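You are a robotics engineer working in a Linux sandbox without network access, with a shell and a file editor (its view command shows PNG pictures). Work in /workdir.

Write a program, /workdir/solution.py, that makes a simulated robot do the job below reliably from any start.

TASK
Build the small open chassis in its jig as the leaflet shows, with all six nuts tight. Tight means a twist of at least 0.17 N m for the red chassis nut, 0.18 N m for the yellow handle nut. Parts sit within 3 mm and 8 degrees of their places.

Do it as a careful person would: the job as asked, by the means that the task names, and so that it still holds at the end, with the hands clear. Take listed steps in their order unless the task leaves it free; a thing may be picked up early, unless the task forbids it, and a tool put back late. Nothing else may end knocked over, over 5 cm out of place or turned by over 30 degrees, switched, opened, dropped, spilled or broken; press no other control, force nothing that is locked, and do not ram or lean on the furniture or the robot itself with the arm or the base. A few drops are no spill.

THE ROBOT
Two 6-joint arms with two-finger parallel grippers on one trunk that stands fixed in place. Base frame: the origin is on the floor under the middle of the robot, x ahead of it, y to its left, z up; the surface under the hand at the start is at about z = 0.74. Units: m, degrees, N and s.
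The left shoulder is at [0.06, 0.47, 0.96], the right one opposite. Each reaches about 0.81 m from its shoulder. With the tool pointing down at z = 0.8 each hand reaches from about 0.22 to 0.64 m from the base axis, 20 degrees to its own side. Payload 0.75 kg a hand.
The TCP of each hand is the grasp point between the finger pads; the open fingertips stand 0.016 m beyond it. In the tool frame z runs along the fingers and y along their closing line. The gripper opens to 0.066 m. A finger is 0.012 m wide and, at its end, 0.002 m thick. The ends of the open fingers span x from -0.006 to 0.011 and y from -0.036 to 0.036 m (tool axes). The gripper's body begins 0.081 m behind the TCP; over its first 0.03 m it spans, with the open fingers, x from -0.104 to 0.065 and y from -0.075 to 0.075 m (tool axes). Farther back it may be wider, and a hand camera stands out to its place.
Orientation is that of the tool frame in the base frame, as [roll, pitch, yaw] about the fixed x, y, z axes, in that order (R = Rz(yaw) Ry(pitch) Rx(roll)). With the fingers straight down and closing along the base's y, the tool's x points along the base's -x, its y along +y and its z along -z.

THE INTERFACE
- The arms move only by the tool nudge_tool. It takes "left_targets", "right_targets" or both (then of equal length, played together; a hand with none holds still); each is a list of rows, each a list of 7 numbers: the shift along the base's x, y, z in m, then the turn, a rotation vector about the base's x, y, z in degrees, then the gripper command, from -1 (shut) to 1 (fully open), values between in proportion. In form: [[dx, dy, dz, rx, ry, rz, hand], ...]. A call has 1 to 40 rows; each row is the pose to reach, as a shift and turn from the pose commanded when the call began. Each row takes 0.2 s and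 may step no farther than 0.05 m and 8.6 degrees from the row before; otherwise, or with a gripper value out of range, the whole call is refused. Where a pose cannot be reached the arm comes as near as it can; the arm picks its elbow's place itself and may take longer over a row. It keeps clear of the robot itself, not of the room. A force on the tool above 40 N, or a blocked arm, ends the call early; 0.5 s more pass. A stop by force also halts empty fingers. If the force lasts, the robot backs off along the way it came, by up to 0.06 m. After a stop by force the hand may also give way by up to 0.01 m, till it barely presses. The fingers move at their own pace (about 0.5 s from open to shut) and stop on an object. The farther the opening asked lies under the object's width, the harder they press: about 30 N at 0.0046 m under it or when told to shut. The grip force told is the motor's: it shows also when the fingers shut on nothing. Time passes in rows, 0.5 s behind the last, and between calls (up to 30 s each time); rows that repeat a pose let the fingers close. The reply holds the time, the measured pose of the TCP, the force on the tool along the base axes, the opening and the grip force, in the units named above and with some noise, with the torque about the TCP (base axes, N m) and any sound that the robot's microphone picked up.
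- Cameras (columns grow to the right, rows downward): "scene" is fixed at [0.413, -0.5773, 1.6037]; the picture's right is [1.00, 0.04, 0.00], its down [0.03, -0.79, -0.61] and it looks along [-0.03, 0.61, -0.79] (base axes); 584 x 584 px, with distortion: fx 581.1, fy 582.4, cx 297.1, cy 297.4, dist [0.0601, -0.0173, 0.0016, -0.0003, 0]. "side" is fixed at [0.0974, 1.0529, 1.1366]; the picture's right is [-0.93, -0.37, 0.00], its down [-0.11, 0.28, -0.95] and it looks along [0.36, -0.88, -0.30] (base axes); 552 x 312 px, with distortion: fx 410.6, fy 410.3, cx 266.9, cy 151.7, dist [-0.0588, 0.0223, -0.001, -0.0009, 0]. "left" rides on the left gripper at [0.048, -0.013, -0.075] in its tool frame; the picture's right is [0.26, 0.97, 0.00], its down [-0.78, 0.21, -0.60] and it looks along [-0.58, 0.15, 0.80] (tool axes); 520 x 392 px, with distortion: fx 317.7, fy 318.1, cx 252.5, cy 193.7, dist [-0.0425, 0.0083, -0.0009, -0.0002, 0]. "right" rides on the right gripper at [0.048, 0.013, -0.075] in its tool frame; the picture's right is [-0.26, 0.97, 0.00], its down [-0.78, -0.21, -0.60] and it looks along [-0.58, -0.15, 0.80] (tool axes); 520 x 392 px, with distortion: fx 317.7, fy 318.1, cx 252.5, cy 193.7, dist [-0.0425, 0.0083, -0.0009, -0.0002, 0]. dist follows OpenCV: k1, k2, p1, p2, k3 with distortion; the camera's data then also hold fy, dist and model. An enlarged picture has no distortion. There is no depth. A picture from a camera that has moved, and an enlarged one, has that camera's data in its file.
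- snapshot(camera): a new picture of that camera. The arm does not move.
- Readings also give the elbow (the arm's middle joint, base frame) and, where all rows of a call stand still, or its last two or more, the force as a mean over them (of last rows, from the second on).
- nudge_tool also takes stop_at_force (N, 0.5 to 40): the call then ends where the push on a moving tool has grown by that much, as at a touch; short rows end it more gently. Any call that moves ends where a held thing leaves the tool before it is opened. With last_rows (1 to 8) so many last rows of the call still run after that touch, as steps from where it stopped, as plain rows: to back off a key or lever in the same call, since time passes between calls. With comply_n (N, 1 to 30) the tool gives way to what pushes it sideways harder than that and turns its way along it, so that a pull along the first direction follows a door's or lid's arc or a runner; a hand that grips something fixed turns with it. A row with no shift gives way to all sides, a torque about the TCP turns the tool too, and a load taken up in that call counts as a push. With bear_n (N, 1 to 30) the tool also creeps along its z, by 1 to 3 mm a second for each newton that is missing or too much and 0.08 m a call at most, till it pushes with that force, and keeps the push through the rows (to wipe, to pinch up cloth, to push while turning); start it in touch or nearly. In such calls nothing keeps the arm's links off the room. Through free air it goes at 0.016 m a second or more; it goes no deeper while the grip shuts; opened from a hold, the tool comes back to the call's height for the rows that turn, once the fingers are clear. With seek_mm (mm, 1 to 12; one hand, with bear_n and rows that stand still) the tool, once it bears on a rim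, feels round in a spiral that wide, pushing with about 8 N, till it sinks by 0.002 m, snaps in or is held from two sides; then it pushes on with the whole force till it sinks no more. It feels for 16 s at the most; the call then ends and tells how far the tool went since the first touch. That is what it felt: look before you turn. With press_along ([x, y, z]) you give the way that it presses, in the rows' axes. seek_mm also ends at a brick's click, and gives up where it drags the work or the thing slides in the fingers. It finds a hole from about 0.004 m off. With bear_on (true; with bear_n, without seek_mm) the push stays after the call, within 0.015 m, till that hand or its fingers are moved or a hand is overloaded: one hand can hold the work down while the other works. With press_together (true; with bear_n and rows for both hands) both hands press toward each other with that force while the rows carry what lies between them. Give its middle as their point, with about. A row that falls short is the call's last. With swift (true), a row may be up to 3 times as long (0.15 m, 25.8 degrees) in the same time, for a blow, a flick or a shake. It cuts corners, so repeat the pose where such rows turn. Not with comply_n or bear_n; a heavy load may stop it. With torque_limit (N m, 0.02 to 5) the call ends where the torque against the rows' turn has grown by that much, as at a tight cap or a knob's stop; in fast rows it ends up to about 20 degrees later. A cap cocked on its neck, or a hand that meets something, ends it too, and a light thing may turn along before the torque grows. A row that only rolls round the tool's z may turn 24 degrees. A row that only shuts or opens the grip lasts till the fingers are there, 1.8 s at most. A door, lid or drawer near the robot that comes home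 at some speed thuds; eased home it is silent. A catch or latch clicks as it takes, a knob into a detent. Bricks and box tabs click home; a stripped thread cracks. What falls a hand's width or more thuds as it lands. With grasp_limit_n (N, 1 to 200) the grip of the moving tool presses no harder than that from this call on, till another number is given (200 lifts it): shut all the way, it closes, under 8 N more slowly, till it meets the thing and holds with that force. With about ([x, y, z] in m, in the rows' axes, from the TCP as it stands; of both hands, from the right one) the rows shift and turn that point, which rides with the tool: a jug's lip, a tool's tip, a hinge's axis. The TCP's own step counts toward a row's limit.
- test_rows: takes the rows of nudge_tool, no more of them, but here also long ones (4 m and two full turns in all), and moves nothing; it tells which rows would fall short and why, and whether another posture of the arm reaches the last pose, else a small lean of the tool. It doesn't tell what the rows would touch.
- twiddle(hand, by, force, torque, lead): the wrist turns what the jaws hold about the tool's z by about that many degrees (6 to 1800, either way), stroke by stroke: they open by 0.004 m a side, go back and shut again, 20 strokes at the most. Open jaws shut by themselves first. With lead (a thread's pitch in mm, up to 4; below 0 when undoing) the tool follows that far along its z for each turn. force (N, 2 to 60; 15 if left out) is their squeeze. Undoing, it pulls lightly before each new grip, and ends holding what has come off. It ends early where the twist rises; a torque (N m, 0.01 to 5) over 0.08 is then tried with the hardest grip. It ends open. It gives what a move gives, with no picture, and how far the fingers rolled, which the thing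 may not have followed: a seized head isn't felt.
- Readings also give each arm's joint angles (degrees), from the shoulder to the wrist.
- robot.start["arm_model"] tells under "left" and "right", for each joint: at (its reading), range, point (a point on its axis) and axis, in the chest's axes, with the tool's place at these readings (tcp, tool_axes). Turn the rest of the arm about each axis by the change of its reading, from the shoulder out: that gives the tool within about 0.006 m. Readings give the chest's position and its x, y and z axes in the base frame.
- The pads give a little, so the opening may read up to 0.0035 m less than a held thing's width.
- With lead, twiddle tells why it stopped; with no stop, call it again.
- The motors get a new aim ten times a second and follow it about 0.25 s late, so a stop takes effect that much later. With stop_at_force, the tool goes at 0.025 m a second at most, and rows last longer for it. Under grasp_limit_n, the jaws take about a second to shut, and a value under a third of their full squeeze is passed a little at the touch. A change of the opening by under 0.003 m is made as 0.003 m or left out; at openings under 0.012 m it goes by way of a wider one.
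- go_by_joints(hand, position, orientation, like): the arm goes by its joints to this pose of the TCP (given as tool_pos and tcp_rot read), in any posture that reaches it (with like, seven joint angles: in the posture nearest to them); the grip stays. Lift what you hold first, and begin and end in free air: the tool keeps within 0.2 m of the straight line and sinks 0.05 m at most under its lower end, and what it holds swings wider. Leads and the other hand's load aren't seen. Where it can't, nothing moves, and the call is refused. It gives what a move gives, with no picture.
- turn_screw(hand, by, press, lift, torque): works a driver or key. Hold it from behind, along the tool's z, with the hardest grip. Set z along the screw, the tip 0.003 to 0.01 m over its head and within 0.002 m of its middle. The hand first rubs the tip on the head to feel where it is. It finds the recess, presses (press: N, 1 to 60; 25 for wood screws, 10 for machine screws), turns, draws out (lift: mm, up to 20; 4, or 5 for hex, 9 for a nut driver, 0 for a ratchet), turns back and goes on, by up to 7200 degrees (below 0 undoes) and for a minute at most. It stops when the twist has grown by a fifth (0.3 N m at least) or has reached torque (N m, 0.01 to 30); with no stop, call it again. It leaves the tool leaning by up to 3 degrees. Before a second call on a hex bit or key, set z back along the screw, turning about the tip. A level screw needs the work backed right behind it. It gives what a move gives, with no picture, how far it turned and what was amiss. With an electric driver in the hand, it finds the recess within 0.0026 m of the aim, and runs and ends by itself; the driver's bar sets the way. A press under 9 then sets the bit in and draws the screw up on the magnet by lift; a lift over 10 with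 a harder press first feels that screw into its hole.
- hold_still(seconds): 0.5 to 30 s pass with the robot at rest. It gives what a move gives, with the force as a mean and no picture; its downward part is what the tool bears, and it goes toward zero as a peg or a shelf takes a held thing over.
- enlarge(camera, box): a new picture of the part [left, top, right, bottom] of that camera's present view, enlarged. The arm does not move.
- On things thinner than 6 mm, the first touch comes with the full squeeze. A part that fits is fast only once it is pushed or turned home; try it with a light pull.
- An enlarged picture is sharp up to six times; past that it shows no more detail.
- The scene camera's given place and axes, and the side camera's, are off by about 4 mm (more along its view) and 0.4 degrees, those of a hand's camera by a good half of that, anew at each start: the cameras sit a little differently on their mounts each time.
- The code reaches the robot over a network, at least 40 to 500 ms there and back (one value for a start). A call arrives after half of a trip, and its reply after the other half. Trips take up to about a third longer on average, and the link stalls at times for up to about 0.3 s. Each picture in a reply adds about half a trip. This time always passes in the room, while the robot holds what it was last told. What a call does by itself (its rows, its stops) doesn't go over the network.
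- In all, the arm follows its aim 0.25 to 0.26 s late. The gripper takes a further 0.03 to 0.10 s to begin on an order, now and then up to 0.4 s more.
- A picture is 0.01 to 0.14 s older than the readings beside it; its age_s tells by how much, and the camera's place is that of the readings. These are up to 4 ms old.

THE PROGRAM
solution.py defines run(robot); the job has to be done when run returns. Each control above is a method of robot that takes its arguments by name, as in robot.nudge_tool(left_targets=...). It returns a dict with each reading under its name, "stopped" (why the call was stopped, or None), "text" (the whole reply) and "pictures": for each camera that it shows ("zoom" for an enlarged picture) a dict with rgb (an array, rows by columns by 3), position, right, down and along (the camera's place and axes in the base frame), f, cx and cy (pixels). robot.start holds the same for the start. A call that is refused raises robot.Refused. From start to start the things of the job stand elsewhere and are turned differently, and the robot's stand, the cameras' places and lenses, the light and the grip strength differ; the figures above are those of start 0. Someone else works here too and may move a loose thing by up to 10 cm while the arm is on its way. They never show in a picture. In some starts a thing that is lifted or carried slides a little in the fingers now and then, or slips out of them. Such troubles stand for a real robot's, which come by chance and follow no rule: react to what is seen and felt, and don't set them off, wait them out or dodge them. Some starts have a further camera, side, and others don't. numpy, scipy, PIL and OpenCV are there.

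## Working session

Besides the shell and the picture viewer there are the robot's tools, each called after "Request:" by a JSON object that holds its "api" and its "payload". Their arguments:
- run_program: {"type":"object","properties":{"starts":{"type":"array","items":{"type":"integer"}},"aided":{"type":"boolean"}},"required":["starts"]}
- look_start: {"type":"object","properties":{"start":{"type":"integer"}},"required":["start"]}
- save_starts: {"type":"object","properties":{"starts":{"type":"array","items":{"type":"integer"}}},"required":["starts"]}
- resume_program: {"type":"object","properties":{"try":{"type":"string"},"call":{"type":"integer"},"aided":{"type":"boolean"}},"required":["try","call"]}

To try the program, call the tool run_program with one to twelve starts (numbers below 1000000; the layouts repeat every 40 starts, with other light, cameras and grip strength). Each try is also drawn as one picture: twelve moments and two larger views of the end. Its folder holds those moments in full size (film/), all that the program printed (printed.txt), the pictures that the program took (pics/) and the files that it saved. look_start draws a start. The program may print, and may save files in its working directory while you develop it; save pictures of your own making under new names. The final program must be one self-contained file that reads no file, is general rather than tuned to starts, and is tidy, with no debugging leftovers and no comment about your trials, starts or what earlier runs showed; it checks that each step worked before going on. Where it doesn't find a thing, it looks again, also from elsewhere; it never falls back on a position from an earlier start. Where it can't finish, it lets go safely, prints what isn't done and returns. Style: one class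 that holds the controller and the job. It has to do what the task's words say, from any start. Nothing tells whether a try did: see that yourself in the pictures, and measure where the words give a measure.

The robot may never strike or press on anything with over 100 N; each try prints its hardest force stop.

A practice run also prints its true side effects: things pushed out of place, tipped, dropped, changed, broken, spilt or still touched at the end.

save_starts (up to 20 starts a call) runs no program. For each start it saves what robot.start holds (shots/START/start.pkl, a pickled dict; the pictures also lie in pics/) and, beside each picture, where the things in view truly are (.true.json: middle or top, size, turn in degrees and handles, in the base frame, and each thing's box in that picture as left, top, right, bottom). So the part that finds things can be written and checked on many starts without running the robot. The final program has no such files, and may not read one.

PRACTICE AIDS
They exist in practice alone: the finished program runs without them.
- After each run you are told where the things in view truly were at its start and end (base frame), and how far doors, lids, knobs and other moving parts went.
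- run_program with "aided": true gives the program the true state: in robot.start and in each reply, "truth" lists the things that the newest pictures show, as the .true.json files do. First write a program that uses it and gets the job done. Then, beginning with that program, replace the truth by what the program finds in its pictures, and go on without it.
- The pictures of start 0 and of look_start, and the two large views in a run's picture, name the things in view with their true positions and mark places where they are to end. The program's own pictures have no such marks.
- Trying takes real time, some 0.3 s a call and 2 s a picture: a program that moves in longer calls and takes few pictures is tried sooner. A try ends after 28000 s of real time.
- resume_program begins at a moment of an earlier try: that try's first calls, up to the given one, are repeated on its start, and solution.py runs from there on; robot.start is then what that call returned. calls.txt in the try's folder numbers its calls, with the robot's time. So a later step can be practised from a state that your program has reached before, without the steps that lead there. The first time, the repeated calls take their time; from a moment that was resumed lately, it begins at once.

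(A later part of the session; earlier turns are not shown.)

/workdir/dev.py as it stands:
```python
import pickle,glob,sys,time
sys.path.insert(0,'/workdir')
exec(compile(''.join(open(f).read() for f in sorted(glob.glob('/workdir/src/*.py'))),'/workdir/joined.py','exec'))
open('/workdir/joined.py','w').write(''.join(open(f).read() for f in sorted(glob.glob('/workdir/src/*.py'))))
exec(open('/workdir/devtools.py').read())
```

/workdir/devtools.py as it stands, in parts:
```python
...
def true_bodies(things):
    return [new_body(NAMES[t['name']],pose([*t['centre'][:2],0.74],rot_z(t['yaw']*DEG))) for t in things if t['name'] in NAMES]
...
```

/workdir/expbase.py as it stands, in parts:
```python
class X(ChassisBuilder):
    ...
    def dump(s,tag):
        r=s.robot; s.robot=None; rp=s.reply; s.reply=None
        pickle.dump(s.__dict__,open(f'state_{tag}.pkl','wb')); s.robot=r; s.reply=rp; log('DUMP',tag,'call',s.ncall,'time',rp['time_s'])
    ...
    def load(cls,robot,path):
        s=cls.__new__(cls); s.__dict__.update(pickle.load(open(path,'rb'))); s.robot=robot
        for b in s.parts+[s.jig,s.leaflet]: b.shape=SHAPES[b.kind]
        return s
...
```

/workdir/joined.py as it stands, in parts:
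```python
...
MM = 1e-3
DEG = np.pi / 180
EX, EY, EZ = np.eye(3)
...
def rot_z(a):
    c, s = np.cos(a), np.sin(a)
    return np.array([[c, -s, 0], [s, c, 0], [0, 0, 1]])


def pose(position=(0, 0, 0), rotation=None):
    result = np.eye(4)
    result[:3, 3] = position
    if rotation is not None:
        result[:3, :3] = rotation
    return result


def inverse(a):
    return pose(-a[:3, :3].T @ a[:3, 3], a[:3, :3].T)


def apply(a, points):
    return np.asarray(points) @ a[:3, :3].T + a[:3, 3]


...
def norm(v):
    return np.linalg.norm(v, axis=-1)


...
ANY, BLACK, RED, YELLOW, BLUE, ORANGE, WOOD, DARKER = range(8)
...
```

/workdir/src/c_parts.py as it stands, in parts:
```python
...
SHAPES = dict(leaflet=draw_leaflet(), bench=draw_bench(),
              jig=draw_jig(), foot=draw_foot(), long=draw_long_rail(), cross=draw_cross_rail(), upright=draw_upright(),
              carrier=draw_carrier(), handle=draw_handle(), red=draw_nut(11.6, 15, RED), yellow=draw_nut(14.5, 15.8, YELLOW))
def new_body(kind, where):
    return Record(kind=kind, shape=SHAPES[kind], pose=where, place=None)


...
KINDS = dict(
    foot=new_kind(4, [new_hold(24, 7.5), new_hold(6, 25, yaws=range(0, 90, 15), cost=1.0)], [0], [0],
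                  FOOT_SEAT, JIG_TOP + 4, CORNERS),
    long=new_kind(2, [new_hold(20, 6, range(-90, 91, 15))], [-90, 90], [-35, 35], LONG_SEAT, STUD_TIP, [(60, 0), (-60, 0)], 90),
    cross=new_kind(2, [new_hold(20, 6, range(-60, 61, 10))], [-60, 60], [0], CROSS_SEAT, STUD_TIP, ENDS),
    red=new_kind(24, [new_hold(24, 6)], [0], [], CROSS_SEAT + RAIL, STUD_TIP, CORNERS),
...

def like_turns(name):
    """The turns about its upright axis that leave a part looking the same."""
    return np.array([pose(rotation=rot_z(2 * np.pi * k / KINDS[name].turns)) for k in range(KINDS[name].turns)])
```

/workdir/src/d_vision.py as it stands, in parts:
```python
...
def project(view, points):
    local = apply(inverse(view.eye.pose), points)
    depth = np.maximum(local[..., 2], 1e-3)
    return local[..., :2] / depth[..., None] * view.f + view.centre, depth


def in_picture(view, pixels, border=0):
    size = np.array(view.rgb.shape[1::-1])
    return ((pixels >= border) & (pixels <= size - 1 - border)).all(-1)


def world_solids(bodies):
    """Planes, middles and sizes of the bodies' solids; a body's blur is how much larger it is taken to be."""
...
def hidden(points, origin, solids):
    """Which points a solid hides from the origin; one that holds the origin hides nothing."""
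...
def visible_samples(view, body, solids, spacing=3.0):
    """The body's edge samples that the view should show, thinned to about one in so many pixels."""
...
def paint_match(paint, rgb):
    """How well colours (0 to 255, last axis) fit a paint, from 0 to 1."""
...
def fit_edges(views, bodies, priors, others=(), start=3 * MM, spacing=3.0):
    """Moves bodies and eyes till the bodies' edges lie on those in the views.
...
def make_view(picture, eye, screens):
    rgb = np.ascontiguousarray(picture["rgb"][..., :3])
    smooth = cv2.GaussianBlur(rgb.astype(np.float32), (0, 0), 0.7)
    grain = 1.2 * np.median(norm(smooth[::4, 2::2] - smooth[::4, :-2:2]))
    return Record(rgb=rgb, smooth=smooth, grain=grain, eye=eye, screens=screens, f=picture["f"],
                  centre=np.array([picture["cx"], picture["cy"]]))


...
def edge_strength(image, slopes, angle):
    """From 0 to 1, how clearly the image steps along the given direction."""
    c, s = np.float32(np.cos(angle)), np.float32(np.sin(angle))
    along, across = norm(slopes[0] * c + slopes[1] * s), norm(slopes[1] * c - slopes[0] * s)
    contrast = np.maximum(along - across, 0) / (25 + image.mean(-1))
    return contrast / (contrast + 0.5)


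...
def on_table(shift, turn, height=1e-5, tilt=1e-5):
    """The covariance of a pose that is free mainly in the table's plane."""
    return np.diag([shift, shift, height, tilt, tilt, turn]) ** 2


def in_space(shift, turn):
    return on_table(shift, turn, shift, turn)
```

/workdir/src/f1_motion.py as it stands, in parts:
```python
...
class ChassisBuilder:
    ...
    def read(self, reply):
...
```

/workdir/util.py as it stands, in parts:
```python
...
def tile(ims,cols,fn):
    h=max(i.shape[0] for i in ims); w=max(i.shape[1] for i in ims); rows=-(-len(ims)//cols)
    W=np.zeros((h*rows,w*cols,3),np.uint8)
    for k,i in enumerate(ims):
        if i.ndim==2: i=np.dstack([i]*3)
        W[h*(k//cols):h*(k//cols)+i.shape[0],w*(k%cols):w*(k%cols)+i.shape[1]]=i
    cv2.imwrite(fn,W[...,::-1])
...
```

```bash
cd /workdir; for d in runs/02[1-9]_* runs/03*; do echo $d; grep -v '^  travel\|^mount\|^views\|^DUMP' $d/log.txt | cut -c1-220; done 2>&1 | head -120
```

```text
runs/021_start0
TEXT ["left joints allow a turn about the tool's z of: [170.0, -170.0]"]
TEXT ["right joints allow a turn about the tool's z of: [160.0, -180.0]"]
jig [475.39 144.93 739.99] 0.3228837149720565 0.6593233614737695
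eyes [np.float64(0.7631525013480723), np.float64(0.6875835509966727)]
left 5 [ 0.16  0.41 -0.17  0.8   1.46 -3.44] [-2.3  -8.67  0.58  0.27 -0.14  0.  ] [ 0.   -0.08 -0.   -0.71  0.14 -0.  ] 57.15347242355347
right 5 [ 0.53  0.42 -0.2  -0.5   1.98  4.09] [ 5.18 -7.15 -1.83 -0.13 -0.26  0.01] [ 0.   -0.2   0.01  0.22 -0.51 -0.  ] 92.31069922447205
real 107.25009250640869
runs/021_start12
TEXT ["left joints allow a turn about the tool's z of: [170.0, -170.0]"]
TEXT ["right joints allow a turn about the tool's z of: [170.0, -170.0]"]
jig [528.52 104.5  740.  ] -0.19484720379281864 0.7086576725752884
eyes [np.float64(0.721084665262876), np.float64(0.7042272682823344)]
left 5 [-0.31 -0.17  0.29  0.53  0.35  0.43] [ 2.32  4.77  0.41  0.12  0.13 -0.01] [ 0.   -0.07  0.04  0.71 -0.76  0.01] 52.76367449760437
right 5 [ 0.2  -0.27  0.36 -0.7  -2.33  1.68] [-8.88  5.52  0.08 -0.18  0.01  0.  ] [ 0.   -0.01 -0.01  0.02 -1.14  0.  ] 88.51037526130676
real 101.0394926071167
runs/021_start13
TEXT ["left joints allow a turn about the tool's z of: [170.0, -170.0]"]
TEXT ["right joints allow a turn about the tool's z of: [170.0, -170.0]"]
jig [534.45   0.4  740.  ] -0.15356665403123548 0.7456675268386219
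eyes [np.float64(0.7671505789636084), np.float64(0.5925523557270729)]
left 5 [-0.76  0.03 -0.17  2.01  1.52 -0.68] [ 9.37 -0.67 -1.7   0.27 -0.05 -0.01] [ 0.   -0.11  0.02  0.75 -0.84  0.  ] 46.37860441207886
right 5 [-0.19 -0.32 -0.03 -0.34  2.34  0.55] [ 9.83  3.56 -0.95 -0.18  0.32 -0.  ] [ 0.   -0.02 -0.01  0.69 -0.56  0.  ] 81.74471521377563
real 95.6054470539093
runs/021_start14
TEXT ["left joints allow a turn about the tool's z of: [170.0, -170.0]"]
TEXT ["right joints allow a turn about the tool's z of: [170.0, -170.0]"]
jig [429.34  60.06 740.  ] -0.004710957490265111 0.7258570567766148
eyes [np.float64(0.7735499992934329), np.float64(0.7151542402222697)]
left 5 [-0.28  0.13 -0.55  0.23  0.12  1.47] [-1.59 10.63 -1.03 -0.06  0.14 -0.01] [ 0.    0.09 -0.02  0.77 -0.34 -0.  ] 64.00365114212036
right 5 [-0.55  0.61 -0.03  1.98  0.23 -0.22] [-0.48  7.88  0.56 -0.09 -0.36 -0.01] [ 0.   -0.15 -0.01 -0.24 -2.11 -0.  ] 105.765615940094
real 123.12548780441284
runs/021_start15
TEXT ["left joints allow a turn about the tool's z of: [170.0, -170.0]"]
TEXT ["right joints allow a turn about the tool's z of: [170.0, -170.0]"]
jig [530.91  -4.06 740.  ] 0.34811188366222967 0.7445744570438827
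eyes [np.float64(0.75709588937281), np.float64(0.6785404116737277)]
left 5 [ 1.34 -0.39  0.06 -3.54 -0.56  4.37] [-3.38 -3.15 -1.55 -0.15  0.29  0.03] [ 0.   -0.1   0.04 -0.82 -1.94 -0.  ] 48.85752248764038
right 5 [ 0.2   0.18 -0.15  0.13  0.95 -0.32] [ 5.32 -6.16  0.05 -0.27 -0.07  0.  ] [ 0.   -0.14  0.02  1.02  0.2   0.  ] 83.77473020553589
real 97.12959146499634
runs/021_start17
TEXT ["left joints allow a turn about the tool's z of: [170.0, -170.0]"]
TEXT ["right joints allow a turn about the tool's z of: [160.0, -180.0]"]
jig [514.3  153.44 740.  ] 0.16213656489764952 0.6699977184838811
eyes [np.float64(0.7245463490033246), np.float64(0.6976493879705741)]
left 5 [-0.03  0.29 -0.51  0.74  0.79 -3.11] [-16.54   0.74  -0.99   0.19  -0.05  -0.  ] [ 0.   -0.06  0.01  1.12  0.05  0.  ] 59.09428572654724
right 5 [ 0.02  0.06  0.3   0.82 -0.09  2.24] [-12.29   0.65   0.23  -0.14   0.04   0.  ] [ 0.   -0.24  0.    1.33 -0.75  0.  ] 94.55781364440918
real 107.68188667297363
runs/021_start2
TEXT ["left joints allow a turn about the tool's z of: [170.0, -170.0]"]
TEXT ["right joints allow a turn about the tool's z of: [170.0, -170.0]"]
jig [473.63  -3.26 740.  ] -0.044030720205632666 0.7094677436015531
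eyes [np.float64(0.7118719140488126), np.float64(0.6901735012080951)]
left 5 [-0.74 -0.07  0.01  1.94  1.41 -3.99] [-0.6  -3.74 -0.74  0.35  0.02 -0.01] [ 0.   -0.03  0.03  0.66 -0.23 -0.01] 53.40829610824585
right 5 [ 0.69 -0.17  0.06 -1.64  1.44 -1.96] [-0.04 -2.57  0.15 -0.25  0.31  0.01] [ 0.   -0.06  0.03  1.09  0.03 -0.  ] 94.9137008190155
real 108.76234149932861
runs/021_start3
TEXT ["left joints allow a turn about the tool's z of: [170.0, -170.0]"]
TEXT ["right joints allow a turn about the tool's z of: [170.0, -170.0]"]
jig [478.46  49.56 740.  ] -0.35216494147986876 0.7521976904624856
eyes [np.float64(0.7662993275802932), np.float64(0.6663820370808741)]
left 5 [ 0.21 -0.5   0.22 -1.99  0.56 -0.75] [ 4.34  3.47 -1.56  0.02  0.08  0.  ] [ 0.    0.09  0.05 -0.27 -0.85 -0.  ] 52.19995951652527
right 5 [-1.22 -0.22  0.2   3.3   0.14 -2.34] [-3.11 -1.28 -0.28  0.11  0.17 -0.02] [ 0.   -0.07  0.01  0.7  -1.47  0.  ] 86.67744183540344
real 101.17389440536499
runs/021_start4
TEXT ["left joints allow a turn about the tool's z of: [170.0, -170.0]"]
TEXT ["right joints allow a turn about the tool's z of: [170.0, -170.0]"]
jig [425.02   0.91 740.  ] -0.10423928751649515 0.6837364444520395
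eyes [np.float64(0.7573173889814552), np.float64(0.705187678238843)]
left 5 [ 0.55 -0.99  0.41 -2.68  1.19  5.98] [ 1.53  4.54  0.63 -0.27  0.58  0.01] [ 0.    0.24 -0.03  1.46  1.09 -0.  ] 56.74845266342163
right 5 [ 0.66 -0.04 -0.06 -2.48 -0.77  2.08] [-9.01  4.54 -0.96 -0.22  0.01  0.01] [ 0.   -0.02  0.    1.28 -0.68  0.  ] 101.75661420822144
real 117.03137922286987
runs/021_start5
TEXT ["left joints allow a turn about the tool's z of: [170.0, -170.0]"]
TEXT ["right joints allow a turn about the tool's z of: [170.0, -180.0]"]
jig [477.63 156.98 740.  ] 0.45503011143764915 0.6524887576336803
eyes [np.float64(0.7461664303921897), np.float64(0.6773467786716489)]
left 5 [ 0.58 -0.07 -0.63 -0.28  0.66 -3.62] [-6.23  3.77 -0.62  0.09  0.54  0.01] [ 0.   -0.14  0.04  0.76  0.47 -0.  ] 58.02064061164856
right 5 [ 0.68 -0.3  -0.41 -0.2   0.67  0.75] [ 3.17  3.66 -2.65  0.08  0.27  0.01] [ 0.    0.01 -0.01  0.46 -1.15  0.  ] 92.61238288879395
real 107.69269061088562
runs/021_start7
TEXT ["left joints allow a turn about the tool's z of: [170.0, -170.0]"]
TEXT ["right joints allow a turn about the tool's z of: [170.0, -170.0]"]
jig [477.11 -51.89 740.  ] 0.2837715065463831 0.5382124484055958
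eyes [np.float64(0.7077524232327564), np.float64(0.6753487840674454)]
left 5 [ 0.59 -0.27 -0.09 -1.41  0.37 -0.72] [-4.37 -2.65 -0.75  0.12  0.23  0.01] [ 0.   -0.08  0.01  0.63 -1.65  0.  ] 57.892605781555176
right 5 [ 0.01 -0.48  0.55  0.77 -0.71 -1.6 ] [-0.58 -4.01  0.55 -0.1   0.09  0.  ] [ 0.   -0.03  0.06  0.61 -0.11  0.  ] 103.990877866745
real 119.4935028553009
runs/021_start9
TEXT ["left joints allow a turn about the tool's z of: [170.0, -170.0]"]
TEXT ["right joints allow a turn about the tool's z of: [170.0, -170.0]"]
jig [487.25  47.03 740.  ] -0.49422782471489723 0.5001490491313135
eyes [np.float64(0.7050500833665883), np.float64(0.6776170509845634)]
left 5 [-0.69 -0.18  0.23  0.55 -2.2  -0.11] [ 4.49  0.86  0.62  0.06  0.15 -0.01] [ 0.   -0.09  0.03  0.92 -0.67 -0.  ] 47.639443159103394
right 5 [-0.74 -0.4  -0.09  0.92  2.86  1.49] [11.03 -0.06 -0.93  0.13  0.38 -0.01] [ 0.    0.01 -0.04  0.99 -1.39  0.  ] 86.48856091499329
real 101.06749510765076
runs/03*
grep: runs/03*/log.txt: No such file or directory
```

```bash
cd /workdir && python3 - <<'EOF'
from dev import *
for n in (4,9):
    V=pickle.load(open(f'runs/021_start{n}/views.pkl','rb'))
    print([(v['cam'],v['rgb'].shape,round(v['f'])) for v in V])
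    tile([cv2.resize(v['rgb'],(400,int(400*v['rgb'].shape[0]/v['rgb'].shape[1])),interpolation=cv2.INTER_AREA) for v in V],4,f'pics/sv{n}.jpg')
EOF
```

```text
[('scene', (584, 584, 3), 2236), ('scene', (584, 584, 3), 2069), ('scene', (584, 584, 3), 2211), ('scene', (584, 584, 3), 2405), ('scene', (584, 584, 3), 2542), ('scene', (584, 584, 3), 2687), ('left', (392, 520, 3), 357), ('left', (392, 520, 3), 330), ('left', (392, 520, 3), 397), ('right', (392, 520, 3), 327), ('right', (392, 520, 3), 329), ('right', (392, 520, 3), 403)]
[('scene', (584, 584, 3), 2133), ('scene', (584, 584, 3), 1725), ('scene', (584, 584, 3), 1724), ('scene', (584, 584, 3), 2547), ('scene', (584, 584, 3), 2904), ('scene', (584, 584, 3), 2841), ('left', (392, 520, 3), 335), ('left', (392, 520, 3), 364), ('left', (392, 520, 3), 394), ('right', (392, 520, 3), 328), ('right', (392, 520, 3), 345), ('right', (392, 520, 3), 387)]
```

View /workdir/pics/sv4.jpg

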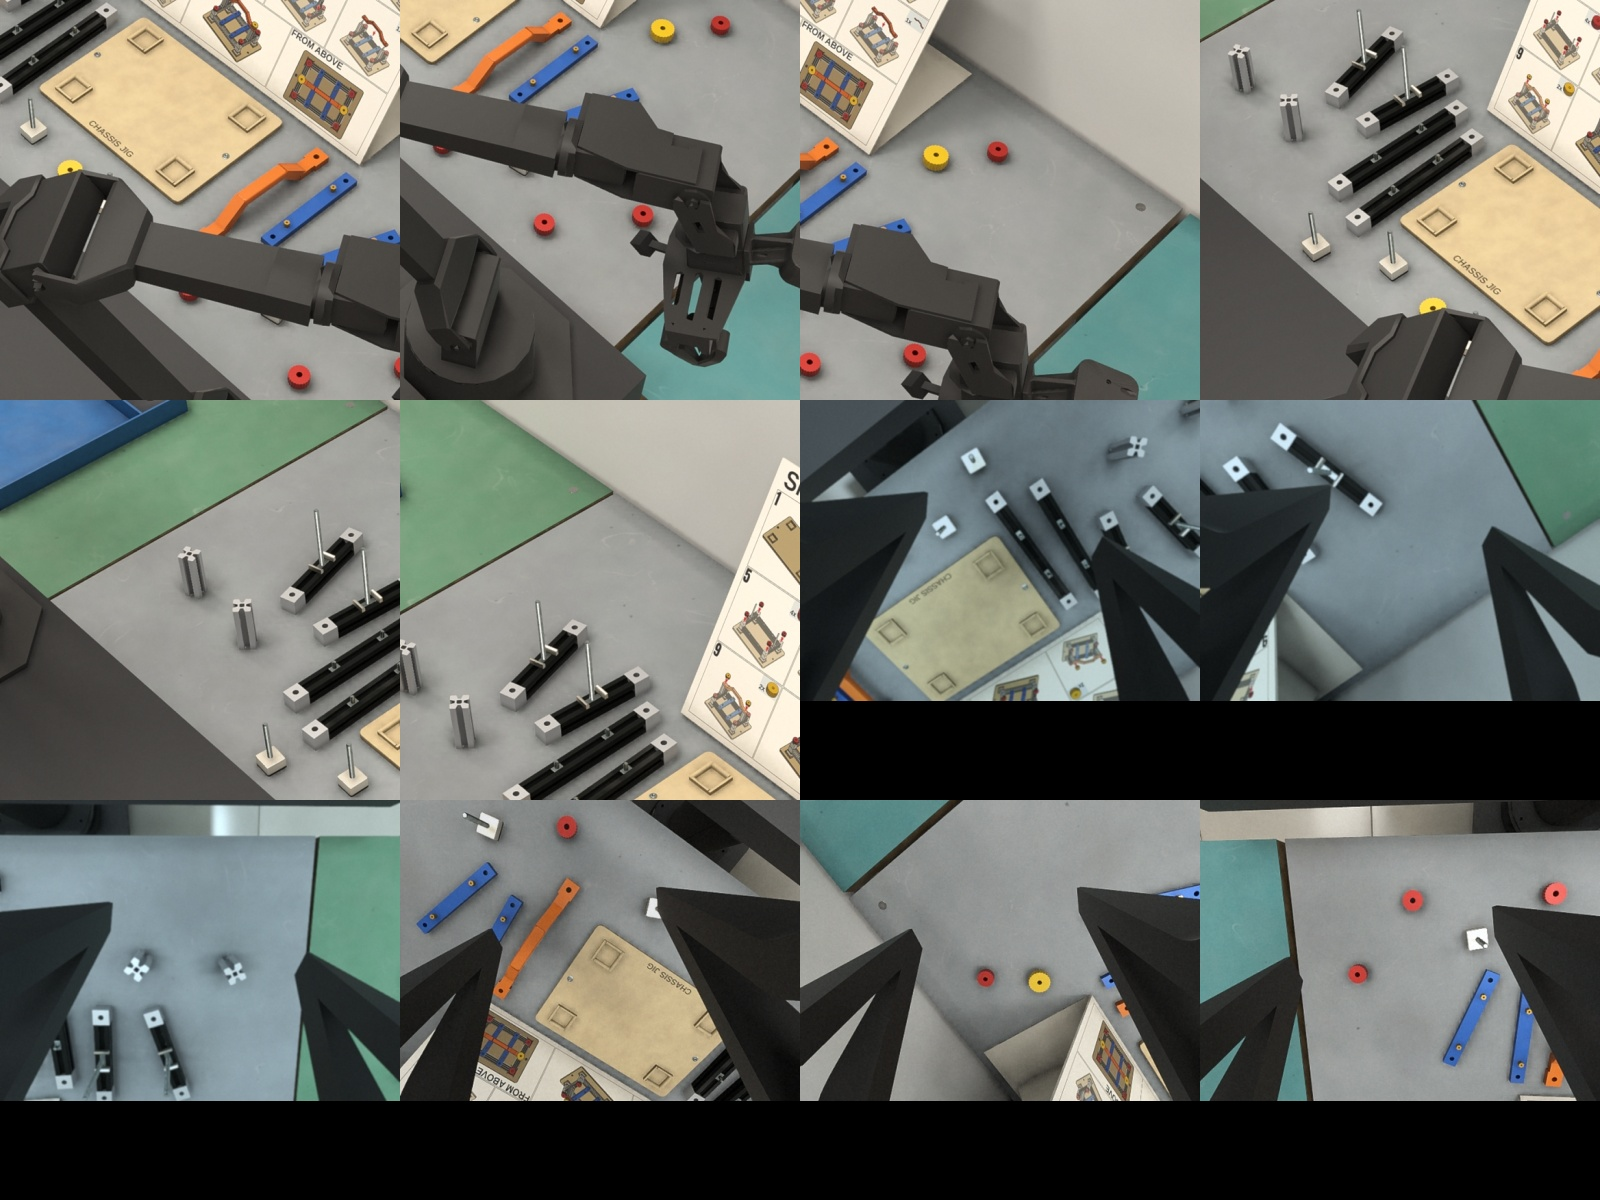

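```bash
cd /workdir && cat > src/d_vision2.py <<'EOF'
# ---------------------------------------------------------------- searching for parts

def search_maps(view, scale):
    """Blunted maps of the view's edges in eight directions and of its paints; ANY maps where it is busy."""
    def widened(image, size):
        size = 2 * max(1, int(round(size * scale))) + 1
        return cv2.dilate(image.astype(np.float32), cv2.getStructuringElement(cv2.MORPH_ELLIPSE, (size, size)))
    slopes = cv2.Sobel(view.smooth, -1, 1, 0), cv2.Sobel(view.smooth, -1, 0, 1)
    edges = np.array([edge_strength(view.smooth, slopes, k * np.pi / 8) for k in range(8)])
    paints = np.array([paint_match(paint, view.smooth) for paint in range(8)], np.float32)
    hints = [widened(paint, 3 * MM) > 0.5 for paint in paints]
    busy = cv2.GaussianBlur(edges.max(0), (0, 0), 8 * MM * scale)
    hints[ANY] = busy > 0.07 + np.percentile(busy, 15)
    return Record(edges=np.array([cv2.GaussianBlur(widened(e, 1.0 * MM), (0, 0), 0.7 * MM * scale) for e in edges]),
                  paints=paints, hints=hints)


def template_scores(view, maps, body, shifts):
    """How well the body's edges and paints fit the view, for each level shift of it."""
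    scale = view.f * MM / norm(view.eye.pose[:3, 3] - body.pose[:3, 3])
    wide = Record(eye=view.eye, f=view.f, centre=view.centre + 5000, rgb=np.broadcast_to(0, (10000, 10000)))
    samples = visible_samples(wide, body, world_solids([body]), scale * len(body.shape.point) / 160)
    turn, (height, width) = view.eye.pose[:3, :3], view.rgb.shape[:2]
    local = apply(inverse(view.eye.pose) @ body.pose, samples.local).T.astype(np.float32)
    x, y, z = local[:, None] + (shifts @ turn).T.astype(np.float32)[..., None]
    u, v = x / z * np.float32(view.f) + np.float32(view.centre[0] + 0.5), y / z * np.float32(view.f) + np.float32(view.centre[1] + 0.5)
    inside = (u > 8) & (u < width - 8) & (v > 8) & (v < height - 8)
    index = np.where(inside, v.astype(np.int32) * width + u.astype(np.int32), 8 * width + 8)
    sector = np.round(np.arctan2(samples.normal[:, 1], samples.normal[:, 0]) / np.pi * 8).astype(int) % 8
    inward = np.round(-samples.normal * min(2.5 * scale, 7)).astype(int) @ [1, width]
    paint = maps.paints.take(index + (samples.paint * height * width + inward))
    return (maps.edges.take(index + sector * height * width) * (0.1 + 0.9 * paint) * inside) @ samples.weight / (samples.weight.sum() + 2)


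def search(view, maps, name, rest, spots, solids, count):
    """The likeliest poses of a part that lies in a resting pose with its core over one of the spots."""
    kind, shape = KINDS[name], SHAPES[name]
    cores = spots + apply(rest.pose, kind.core)
    pixels = project(view, cores)[0]
    keep = np.nonzero(in_picture(view, pixels, 4))[0]
    keep = keep[maps.hints[kind.paint][tuple(pixels[keep, ::-1].astype(int).T)]]
    spots = spots[keep[~hidden(cores[keep], view.eye.pose[:3, 3], solids)]]
    period = 2 * np.pi / rest.turns
    yaws = np.linspace(0, period, int(period * norm(apply(rest.pose, shape.cloud)[:, :2]).max() / (3.5 * MM)) + 1, endpoint=False)
    scores, tiles = np.zeros((len(spots), len(yaws))), np.floor(spots[:, :2] / 0.11) @ [1, 100]
    for tile in np.unique(tiles):
        middle = spots[tiles == tile].mean(0)
        for k, yaw in enumerate(yaws):
            body = new_body(name, pose(middle, rot_z(yaw)) @ rest.pose)
            scores[tiles == tile, k] = template_scores(view, maps, body, spots[tiles == tile] - middle)
    found, best = [], scores.max(1)
    while len(found) < count and best.max(initial=0) > 0.15:
        k = best.argmax()
        found.append(new_body(name, pose(spots[k], rot_z(yaws[scores[k].argmax()])) @ rest.pose))
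        found[-1].score = best[k]
        best[norm(spots - spots[k]) < 0.018] = 0
    return found


EOF
python3 - <<'EOF'
p='/workdir/src/c_parts.py'; t=open(p).read()
t=t.replace("""def like_turns(name):""","""for _n,(_p,_z) in dict(foot=(ANY,7),long=(BLACK,10),cross=(BLACK,10),red=(RED,9),carrier=(BLUE,4.5),upright=(ANY,30),handle=(ORANGE,30),yellow=(YELLOW,9)).items():
    KINDS[_n].paint,KINDS[_n].core=_p,EZ*_z*MM


def like_turns(name):""")
open(p,'w').write(t)
EOF
cat > s1.py <<'EOF'
from dev import *
class X(ChassisBuilder): pass
def loadv(n):
    st=pickle.load(open(f'runs/021_start{n}/state_setup.pkl','rb')); s=X.__new__(X); s.__dict__.update(st)
    for b in [s.jig,s.leaflet]: b.shape=SHAPES[b.kind]
    V=[]
    for v in pickle.load(open(f'runs/021_start{n}/views.pkl','rb')):
        scr=[Record(shape=Record(planes=a,middles=b,reaches=c),pose=d,blur=2*MM) for a,b,c,d in v['screens']]
        w=make_view(dict(rgb=v['rgb'],f=v['f'],cx=v['centre'][0],cy=v['centre'][1]),Record(pose=v['eye'],doubt=in_space(2*MM,.3*DEG)),scr); w.cam=v['cam']; V.append(w)
    T={}
    for f in glob.glob(f'shots/{n}/pics/*.true.json'):
        for t in json.load(open(f))['things']: T[tuple(t['centre'])]=t
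    return s,V,true_bodies(T.values())
if __name__=='__main__':
  for n in map(int,sys.argv[1:]):
    s,V,T=loadv(n); t0=time.time(); C=[]
    spots=apply(s.jig.pose,[[x,y,0] for x in np.arange(-.225,.305,.0025) for y in np.arange(-.53,.53,.0025)])
    loc=apply(inverse(s.jig.pose),spots); spots=spots[(np.abs(loc[:,0])>.095)|(np.abs(loc[:,1])>.13)]
    for iv,v in enumerate(V):
        sp=spots[in_picture(v,project(v,spots)[0],-60)]
        maps=search_maps(v,v.f/np.median(project(v,sp)[1])); solids=world_solids([s.leaflet,*v.screens])
        for name,kind in KINDS.items():
            t1=time.time()
            F=search(v,maps,name,Record(pose=np.eye(4),turns=kind.turns),sp,solids,len(kind.places)+2); t2=time.time()
            for b in F:
                fit_edges([v],[b],[(b,b.pose,on_table(3*MM,4*DEG))],[s.leaflet],2*MM)
                d=min((norm((b.pose-t.pose)[:2,3]),k) for k,t in enumerate(T) if t.kind==name) if name!='yellow' else (1,0)
                C.append((name,iv,b.score,b.match,b.seen,d[0],d[1],b.pose,t2-t1,time.time()-t2))
    pickle.dump(C,open(f'pics/cand{n}.pkl','wb')); print(n,round(time.time()-t0),len(C),flush=True)
EOF
(python3 s1.py 0 2 3 4 5 7 & python3 s1.py 9 12 13 14 15 17; wait)
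```

```text
0 37 281
9 44 293
2 49 300
12 46 292
3 41 290
13 38 282
4 33 268
14 33 287
15 36 286
5 38 288
7 42 284
17 44 283
```

```bash
cd /workdir && cat > s2.py <<'EOF'
from dev import *
N=[0,2,3,4,5,7,9,12,13,14,15,17]
for name,kind in KINDS.items():
    good=[];bad=[];tt=[]
    for n in N:
        C=[c for c in pickle.load(open(f'pics/cand{n}.pkl','rb')) if c[0]==name]
        groups=[]
        for c in sorted(C,key=lambda c:-c[2]*c[3]):
            for g in groups:
                if norm((g[0][7]-c[7])[:2,3])<0.012: g.append(c); break
            else: groups.append([c])
        for k,g in enumerate(groups):
            c=g[0]; ok=c[5]<0.008 or (name in('red','yellow') and k<len(kind.places))
            (good if ok else bad).append((round(c[2]*c[3],2),round(float(c[2]),2),round(c[3],2),n,c[1],round(c[5]*1e3)))
        tt+=[c[8] for c in C]
    print(name,len(good),'of',len(N)*len(kind.places),'t',round(np.mean(tt),2))
    f=lambda L:' '.join('(%.2f s%.2f m%.2f n%d v%d d%d)'%x for x in L)
    print('   worst good',f(sorted(good)[:4])); print('   best bad  ',f(sorted(bad)[::-1][:4]))
EOF
python3 s2.py
```

```text
foot 39 of 48 t 0.36
   worst good (0.14 s0.45 m0.31 n4 v9 d4) (0.41 s0.61 m0.67 n2 v6 d7) (0.41 s0.61 m0.68 n15 v0 d5) (0.41 s0.67 m0.61 n13 v6 d3)
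   best bad   (0.51 s0.73 m0.69 n0 v3 d8) (0.44 s0.75 m0.58 n14 v6 d188) (0.44 s0.74 m0.59 n13 v4 d125) (0.44 s0.64 m0.69 n14 v9 d9)
long 17 of 24 t 1.05
   worst good (0.21 s0.45 m0.46 n17 v6 d5) (0.46 s0.65 m0.71 n12 v6 d5) (0.46 s0.68 m0.67 n13 v4 d5) (0.48 s0.69 m0.69 n4 v3 d5)
   best bad   (0.59 s0.82 m0.72 n9 v3 d10) (0.58 s0.80 m0.73 n17 v6 d16) (0.58 s0.77 m0.76 n9 v6 d8) (0.55 s0.78 m0.70 n0 v3 d9)
cross 16 of 24 t 0.76
   worst good (0.43 s0.62 m0.70 n7 v5 d5) (0.44 s0.64 m0.69 n7 v5 d4) (0.46 s0.68 m0.68 n4 v3 d4) (0.47 s0.71 m0.65 n12 v8 d5)
   best bad   (0.54 s0.76 m0.71 n0 v5 d8) (0.53 s0.77 m0.69 n9 v5 d12) (0.53 s0.75 m0.70 n9 v5 d12) (0.52 s0.73 m0.70 n17 v8 d17)
red 49 of 48 t 0.01
   worst good (0.02 s0.19 m0.09 n2 v2 d8) (0.47 s0.75 m0.62 n0 v11 d152) (0.49 s0.78 m0.63 n4 v11 d109) (0.50 s0.71 m0.70 n2 v0 d7)
   best bad   (0.05 s0.23 m0.21 n3 v10 d158) (0.05 s0.22 m0.24 n5 v2 d140) (0.04 s0.19 m0.19 n14 v0 d179) (0.03 s0.26 m0.11 n9 v0 d27)
carrier 18 of 24 t 0.33
   worst good (0.45 s0.69 m0.66 n5 v11 d6) (0.46 s0.61 m0.77 n4 v0 d6) (0.46 s0.72 m0.64 n4 v9 d5) (0.50 s0.64 m0.78 n15 v1 d5)
   best bad   (0.58 s0.77 m0.76 n14 v0 d10) (0.58 s0.76 m0.76 n2 v2 d8) (0.55 s0.71 m0.78 n17 v1 d15) (0.55 s0.71 m0.77 n5 v10 d9)
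upright 16 of 24 t 0.26
   worst good (0.26 s0.56 m0.47 n2 v7 d5) (0.30 s0.60 m0.50 n4 v3 d4) (0.39 s0.55 m0.71 n3 v0 d1) (0.41 s0.57 m0.71 n5 v3 d7)
   best bad   (0.53 s0.71 m0.74 n9 v3 d9) (0.50 s0.71 m0.71 n9 v3 d11) (0.45 s0.61 m0.73 n17 v0 d16) (0.43 s0.69 m0.62 n17 v8 d185)
handle 10 of 12 t 0.51
   worst good (0.28 s0.51 m0.54 n5 v9 d7) (0.36 s0.66 m0.54 n4 v9 d5) (0.47 s0.67 m0.70 n0 v0 d8) (0.48 s0.68 m0.71 n3 v1 d3)
   best bad   (0.54 s0.74 m0.74 n14 v0 d10) (0.53 s0.72 m0.74 n17 v1 d16) (0.11 s0.40 m0.28 n2 v9 d30) (0.11 s0.33 m0.32 n3 v1 d16)
yellow 24 of 24 t 0.01
   worst good (0.03 s0.18 m0.18 n4 v2 d1000) (0.37 s0.60 m0.62 n5 v3 d1000) (0.50 s0.80 m0.62 n5 v11 d1000) (0.51 s0.73 m0.69 n9 v1 d1000)
   best bad   (0.05 s0.27 m0.18 n9 v1 d1000) (0.05 s0.26 m0.21 n9 v0 d1000) (0.04 s0.26 m0.14 n2 v2 d1000) (0.04 s0.21 m0.21 n2 v2 d1000)
```

```bash
cd /workdir && cat > s2.py <<'EOF'
from s1 import *
N=[0,2,3,4,5,7,9,12,13,14,15,17]
D={}
for n in N:
    T={}
    for f in glob.glob(f'shots/{n}/pics/*.true.json'):
        for t in json.load(open(f))['things']: T[tuple(t['centre'])]=t
    T=true_bodies(T.values()); C=pickle.load(open(f'pics/cand{n}.pkl','rb'))
    off=np.median([(c[7]-T[c[6]].pose)[:3,3] for c in C if c[5]<.025 and c[2]*c[3]>.4],0)
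    D[n]=[c[:5]+(min([norm((c[7]-t.pose)[:2,3]-off[:2]) for t in T if t.kind==c[0]] or [1]),)+c[6:] for c in C]
    print(n,off[:2]*1e3,end='; ')
print()
for name,kind in KINDS.items():
    good=[];bad=[];tt=[]
    for n in N:
        C=[c for c in D[n] if c[0]==name]
        groups=[]
        for c in sorted(C,key=lambda c:-c[2]*c[3]):
            for g in groups:
                if norm((g[0][7]-c[7])[:2,3])<0.015: g.append(c); break
            else: groups.append([c])
        for k,g in enumerate(groups):
            c=g[0]; ok=c[5]<0.008 or (name in('red','yellow') and k<len(kind.places))
            (good if ok else bad).append((round(c[2]*c[3],2),round(float(c[2]),2),round(c[3],2),n,c[1],round(c[5]*1e3)))
    print(name,len(good),'of',len(N)*len(kind.places))
    f=lambda L:' '.join('(%.2f s%.2f m%.2f n%d v%d d%d)'%x for x in L)
    print('   worst good',f(sorted(good)[:4])); print('   best bad  ',f(sorted(bad)[::-1][:5]))
EOF
python3 s2.py
```

```text
0 [-4.36 -5.7 ]; 2 [-6.48 -3.71]; 3 [-2.25 -0.42]; 4 [-4.82  0.79]; 5 [-2.41  6.34]; 7 [-2.71 -2.27]; 9 [ 5.28 -2.89]; 12 [-2.01  4.32]; 13 [4.03 0.4 ]; 14 [-0.65  9.94]; 15 [-0.1  -4.02]; 17 [-15.32   3.08]; 
foot 46 of 48
   worst good (0.38 s0.58 m0.65 n17 v2 d1) (0.39 s0.59 m0.66 n17 v3 d1) (0.40 s0.64 m0.63 n17 v9 d0) (0.41 s0.61 m0.67 n2 v6 d1)
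   best bad   (0.44 s0.75 m0.58 n14 v6 d178) (0.44 s0.74 m0.59 n13 v4 d121) (0.43 s0.69 m0.62 n5 v3 d172) (0.41 s0.70 m0.58 n9 v8 d322) (0.41 s0.68 m0.59 n17 v8 d405)
long 24 of 24
   worst good (0.36 s0.53 m0.67 n14 v6 d1) (0.46 s0.65 m0.71 n12 v6 d1) (0.46 s0.68 m0.67 n13 v4 d1) (0.46 s0.68 m0.67 n17 v3 d1)
   best bad   (0.32 s0.54 m0.60 n14 v5 d21) (0.32 s0.54 m0.59 n9 v6 d23) (0.29 s0.54 m0.55 n2 v6 d21) (0.29 s0.53 m0.54 n9 v5 d155) (0.27 s0.51 m0.53 n9 v5 d195)
cross 24 of 24
   worst good (0.43 s0.62 m0.70 n7 v5 d1) (0.44 s0.64 m0.69 n7 v5 d1) (0.45 s0.64 m0.71 n14 v5 d1) (0.46 s0.68 m0.68 n4 v3 d0)
   best bad   (0.47 s0.72 m0.65 n9 v6 d170) (0.43 s0.69 m0.62 n9 v6 d129) (0.41 s0.65 m0.63 n9 v6 d155) (0.39 s0.62 m0.62 n4 v6 d115) (0.39 s0.61 m0.64 n4 v6 d143)
red 48 of 48
   worst good (0.47 s0.75 m0.62 n0 v11 d147) (0.49 s0.78 m0.63 n4 v11 d113) (0.50 s0.71 m0.70 n2 v0 d0) (0.50 s0.74 m0.67 n5 v9 d66)
   best bad   (0.05 s0.23 m0.21 n3 v10 d160) (0.05 s0.22 m0.24 n5 v2 d139) (0.04 s0.19 m0.19 n14 v0 d170) (0.03 s0.26 m0.11 n9 v0 d23) (0.03 s0.18 m0.14 n15 v2 d21)
carrier 24 of 24
   worst good (0.45 s0.69 m0.66 n5 v11 d1) (0.46 s0.61 m0.77 n4 v0 d1) (0.46 s0.72 m0.64 n4 v9 d0) (0.50 s0.64 m0.78 n15 v1 d3)
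   best bad   (0.34 s0.53 m0.64 n9 v9 d20) (0.30 s0.52 m0.56 n0 v2 d21) (0.29 s0.49 m0.59 n12 v10 d21) (0.28 s0.54 m0.51 n0 v2 d24) (0.28 s0.53 m0.52 n0 v0 d23)
upright 23 of 24
   worst good (0.26 s0.56 m0.47 n2 v7 d4) (0.30 s0.60 m0.50 n4 v3 d1) (0.34 s0.66 m0.52 n0 v4 d2) (0.39 s0.55 m0.71 n3 v0 d1)
   best bad   (0.43 s0.69 m0.62 n17 v8 d201) (0.40 s0.73 m0.55 n9 v6 d231) (0.39 s0.71 m0.55 n17 v8 d177) (0.36 s0.72 m0.50 n15 v8 d65) (0.36 s0.70 m0.51 n4 v6 d198)
handle 12 of 12
   worst good (0.28 s0.51 m0.54 n5 v9 d1) (0.36 s0.66 m0.54 n4 v9 d0) (0.47 s0.67 m0.70 n0 v0 d1) (0.48 s0.68 m0.71 n3 v1 d0)
   best bad   (0.11 s0.40 m0.28 n2 v9 d36) (0.10 s0.40 m0.26 n14 v9 d27) (0.10 s0.37 m0.26 n15 v9 d18) (0.10 s0.37 m0.26 n13 v9 d21) (0.10 s0.34 m0.31 n9 v9 d35)
yellow 24 of 24
   worst good (0.03 s0.18 m0.18 n4 v2 d1000) (0.37 s0.60 m0.62 n5 v3 d1000) (0.50 s0.80 m0.62 n5 v11 d1000) (0.51 s0.73 m0.69 n9 v1 d1000)
   best bad   (0.05 s0.27 m0.18 n9 v1 d1000) (0.05 s0.26 m0.21 n9 v0 d1000) (0.04 s0.26 m0.14 n2 v2 d1000) (0.04 s0.21 m0.17 n15 v2 d1000) (0.04 s0.21 m0.17 n15 v1 d1000)
```

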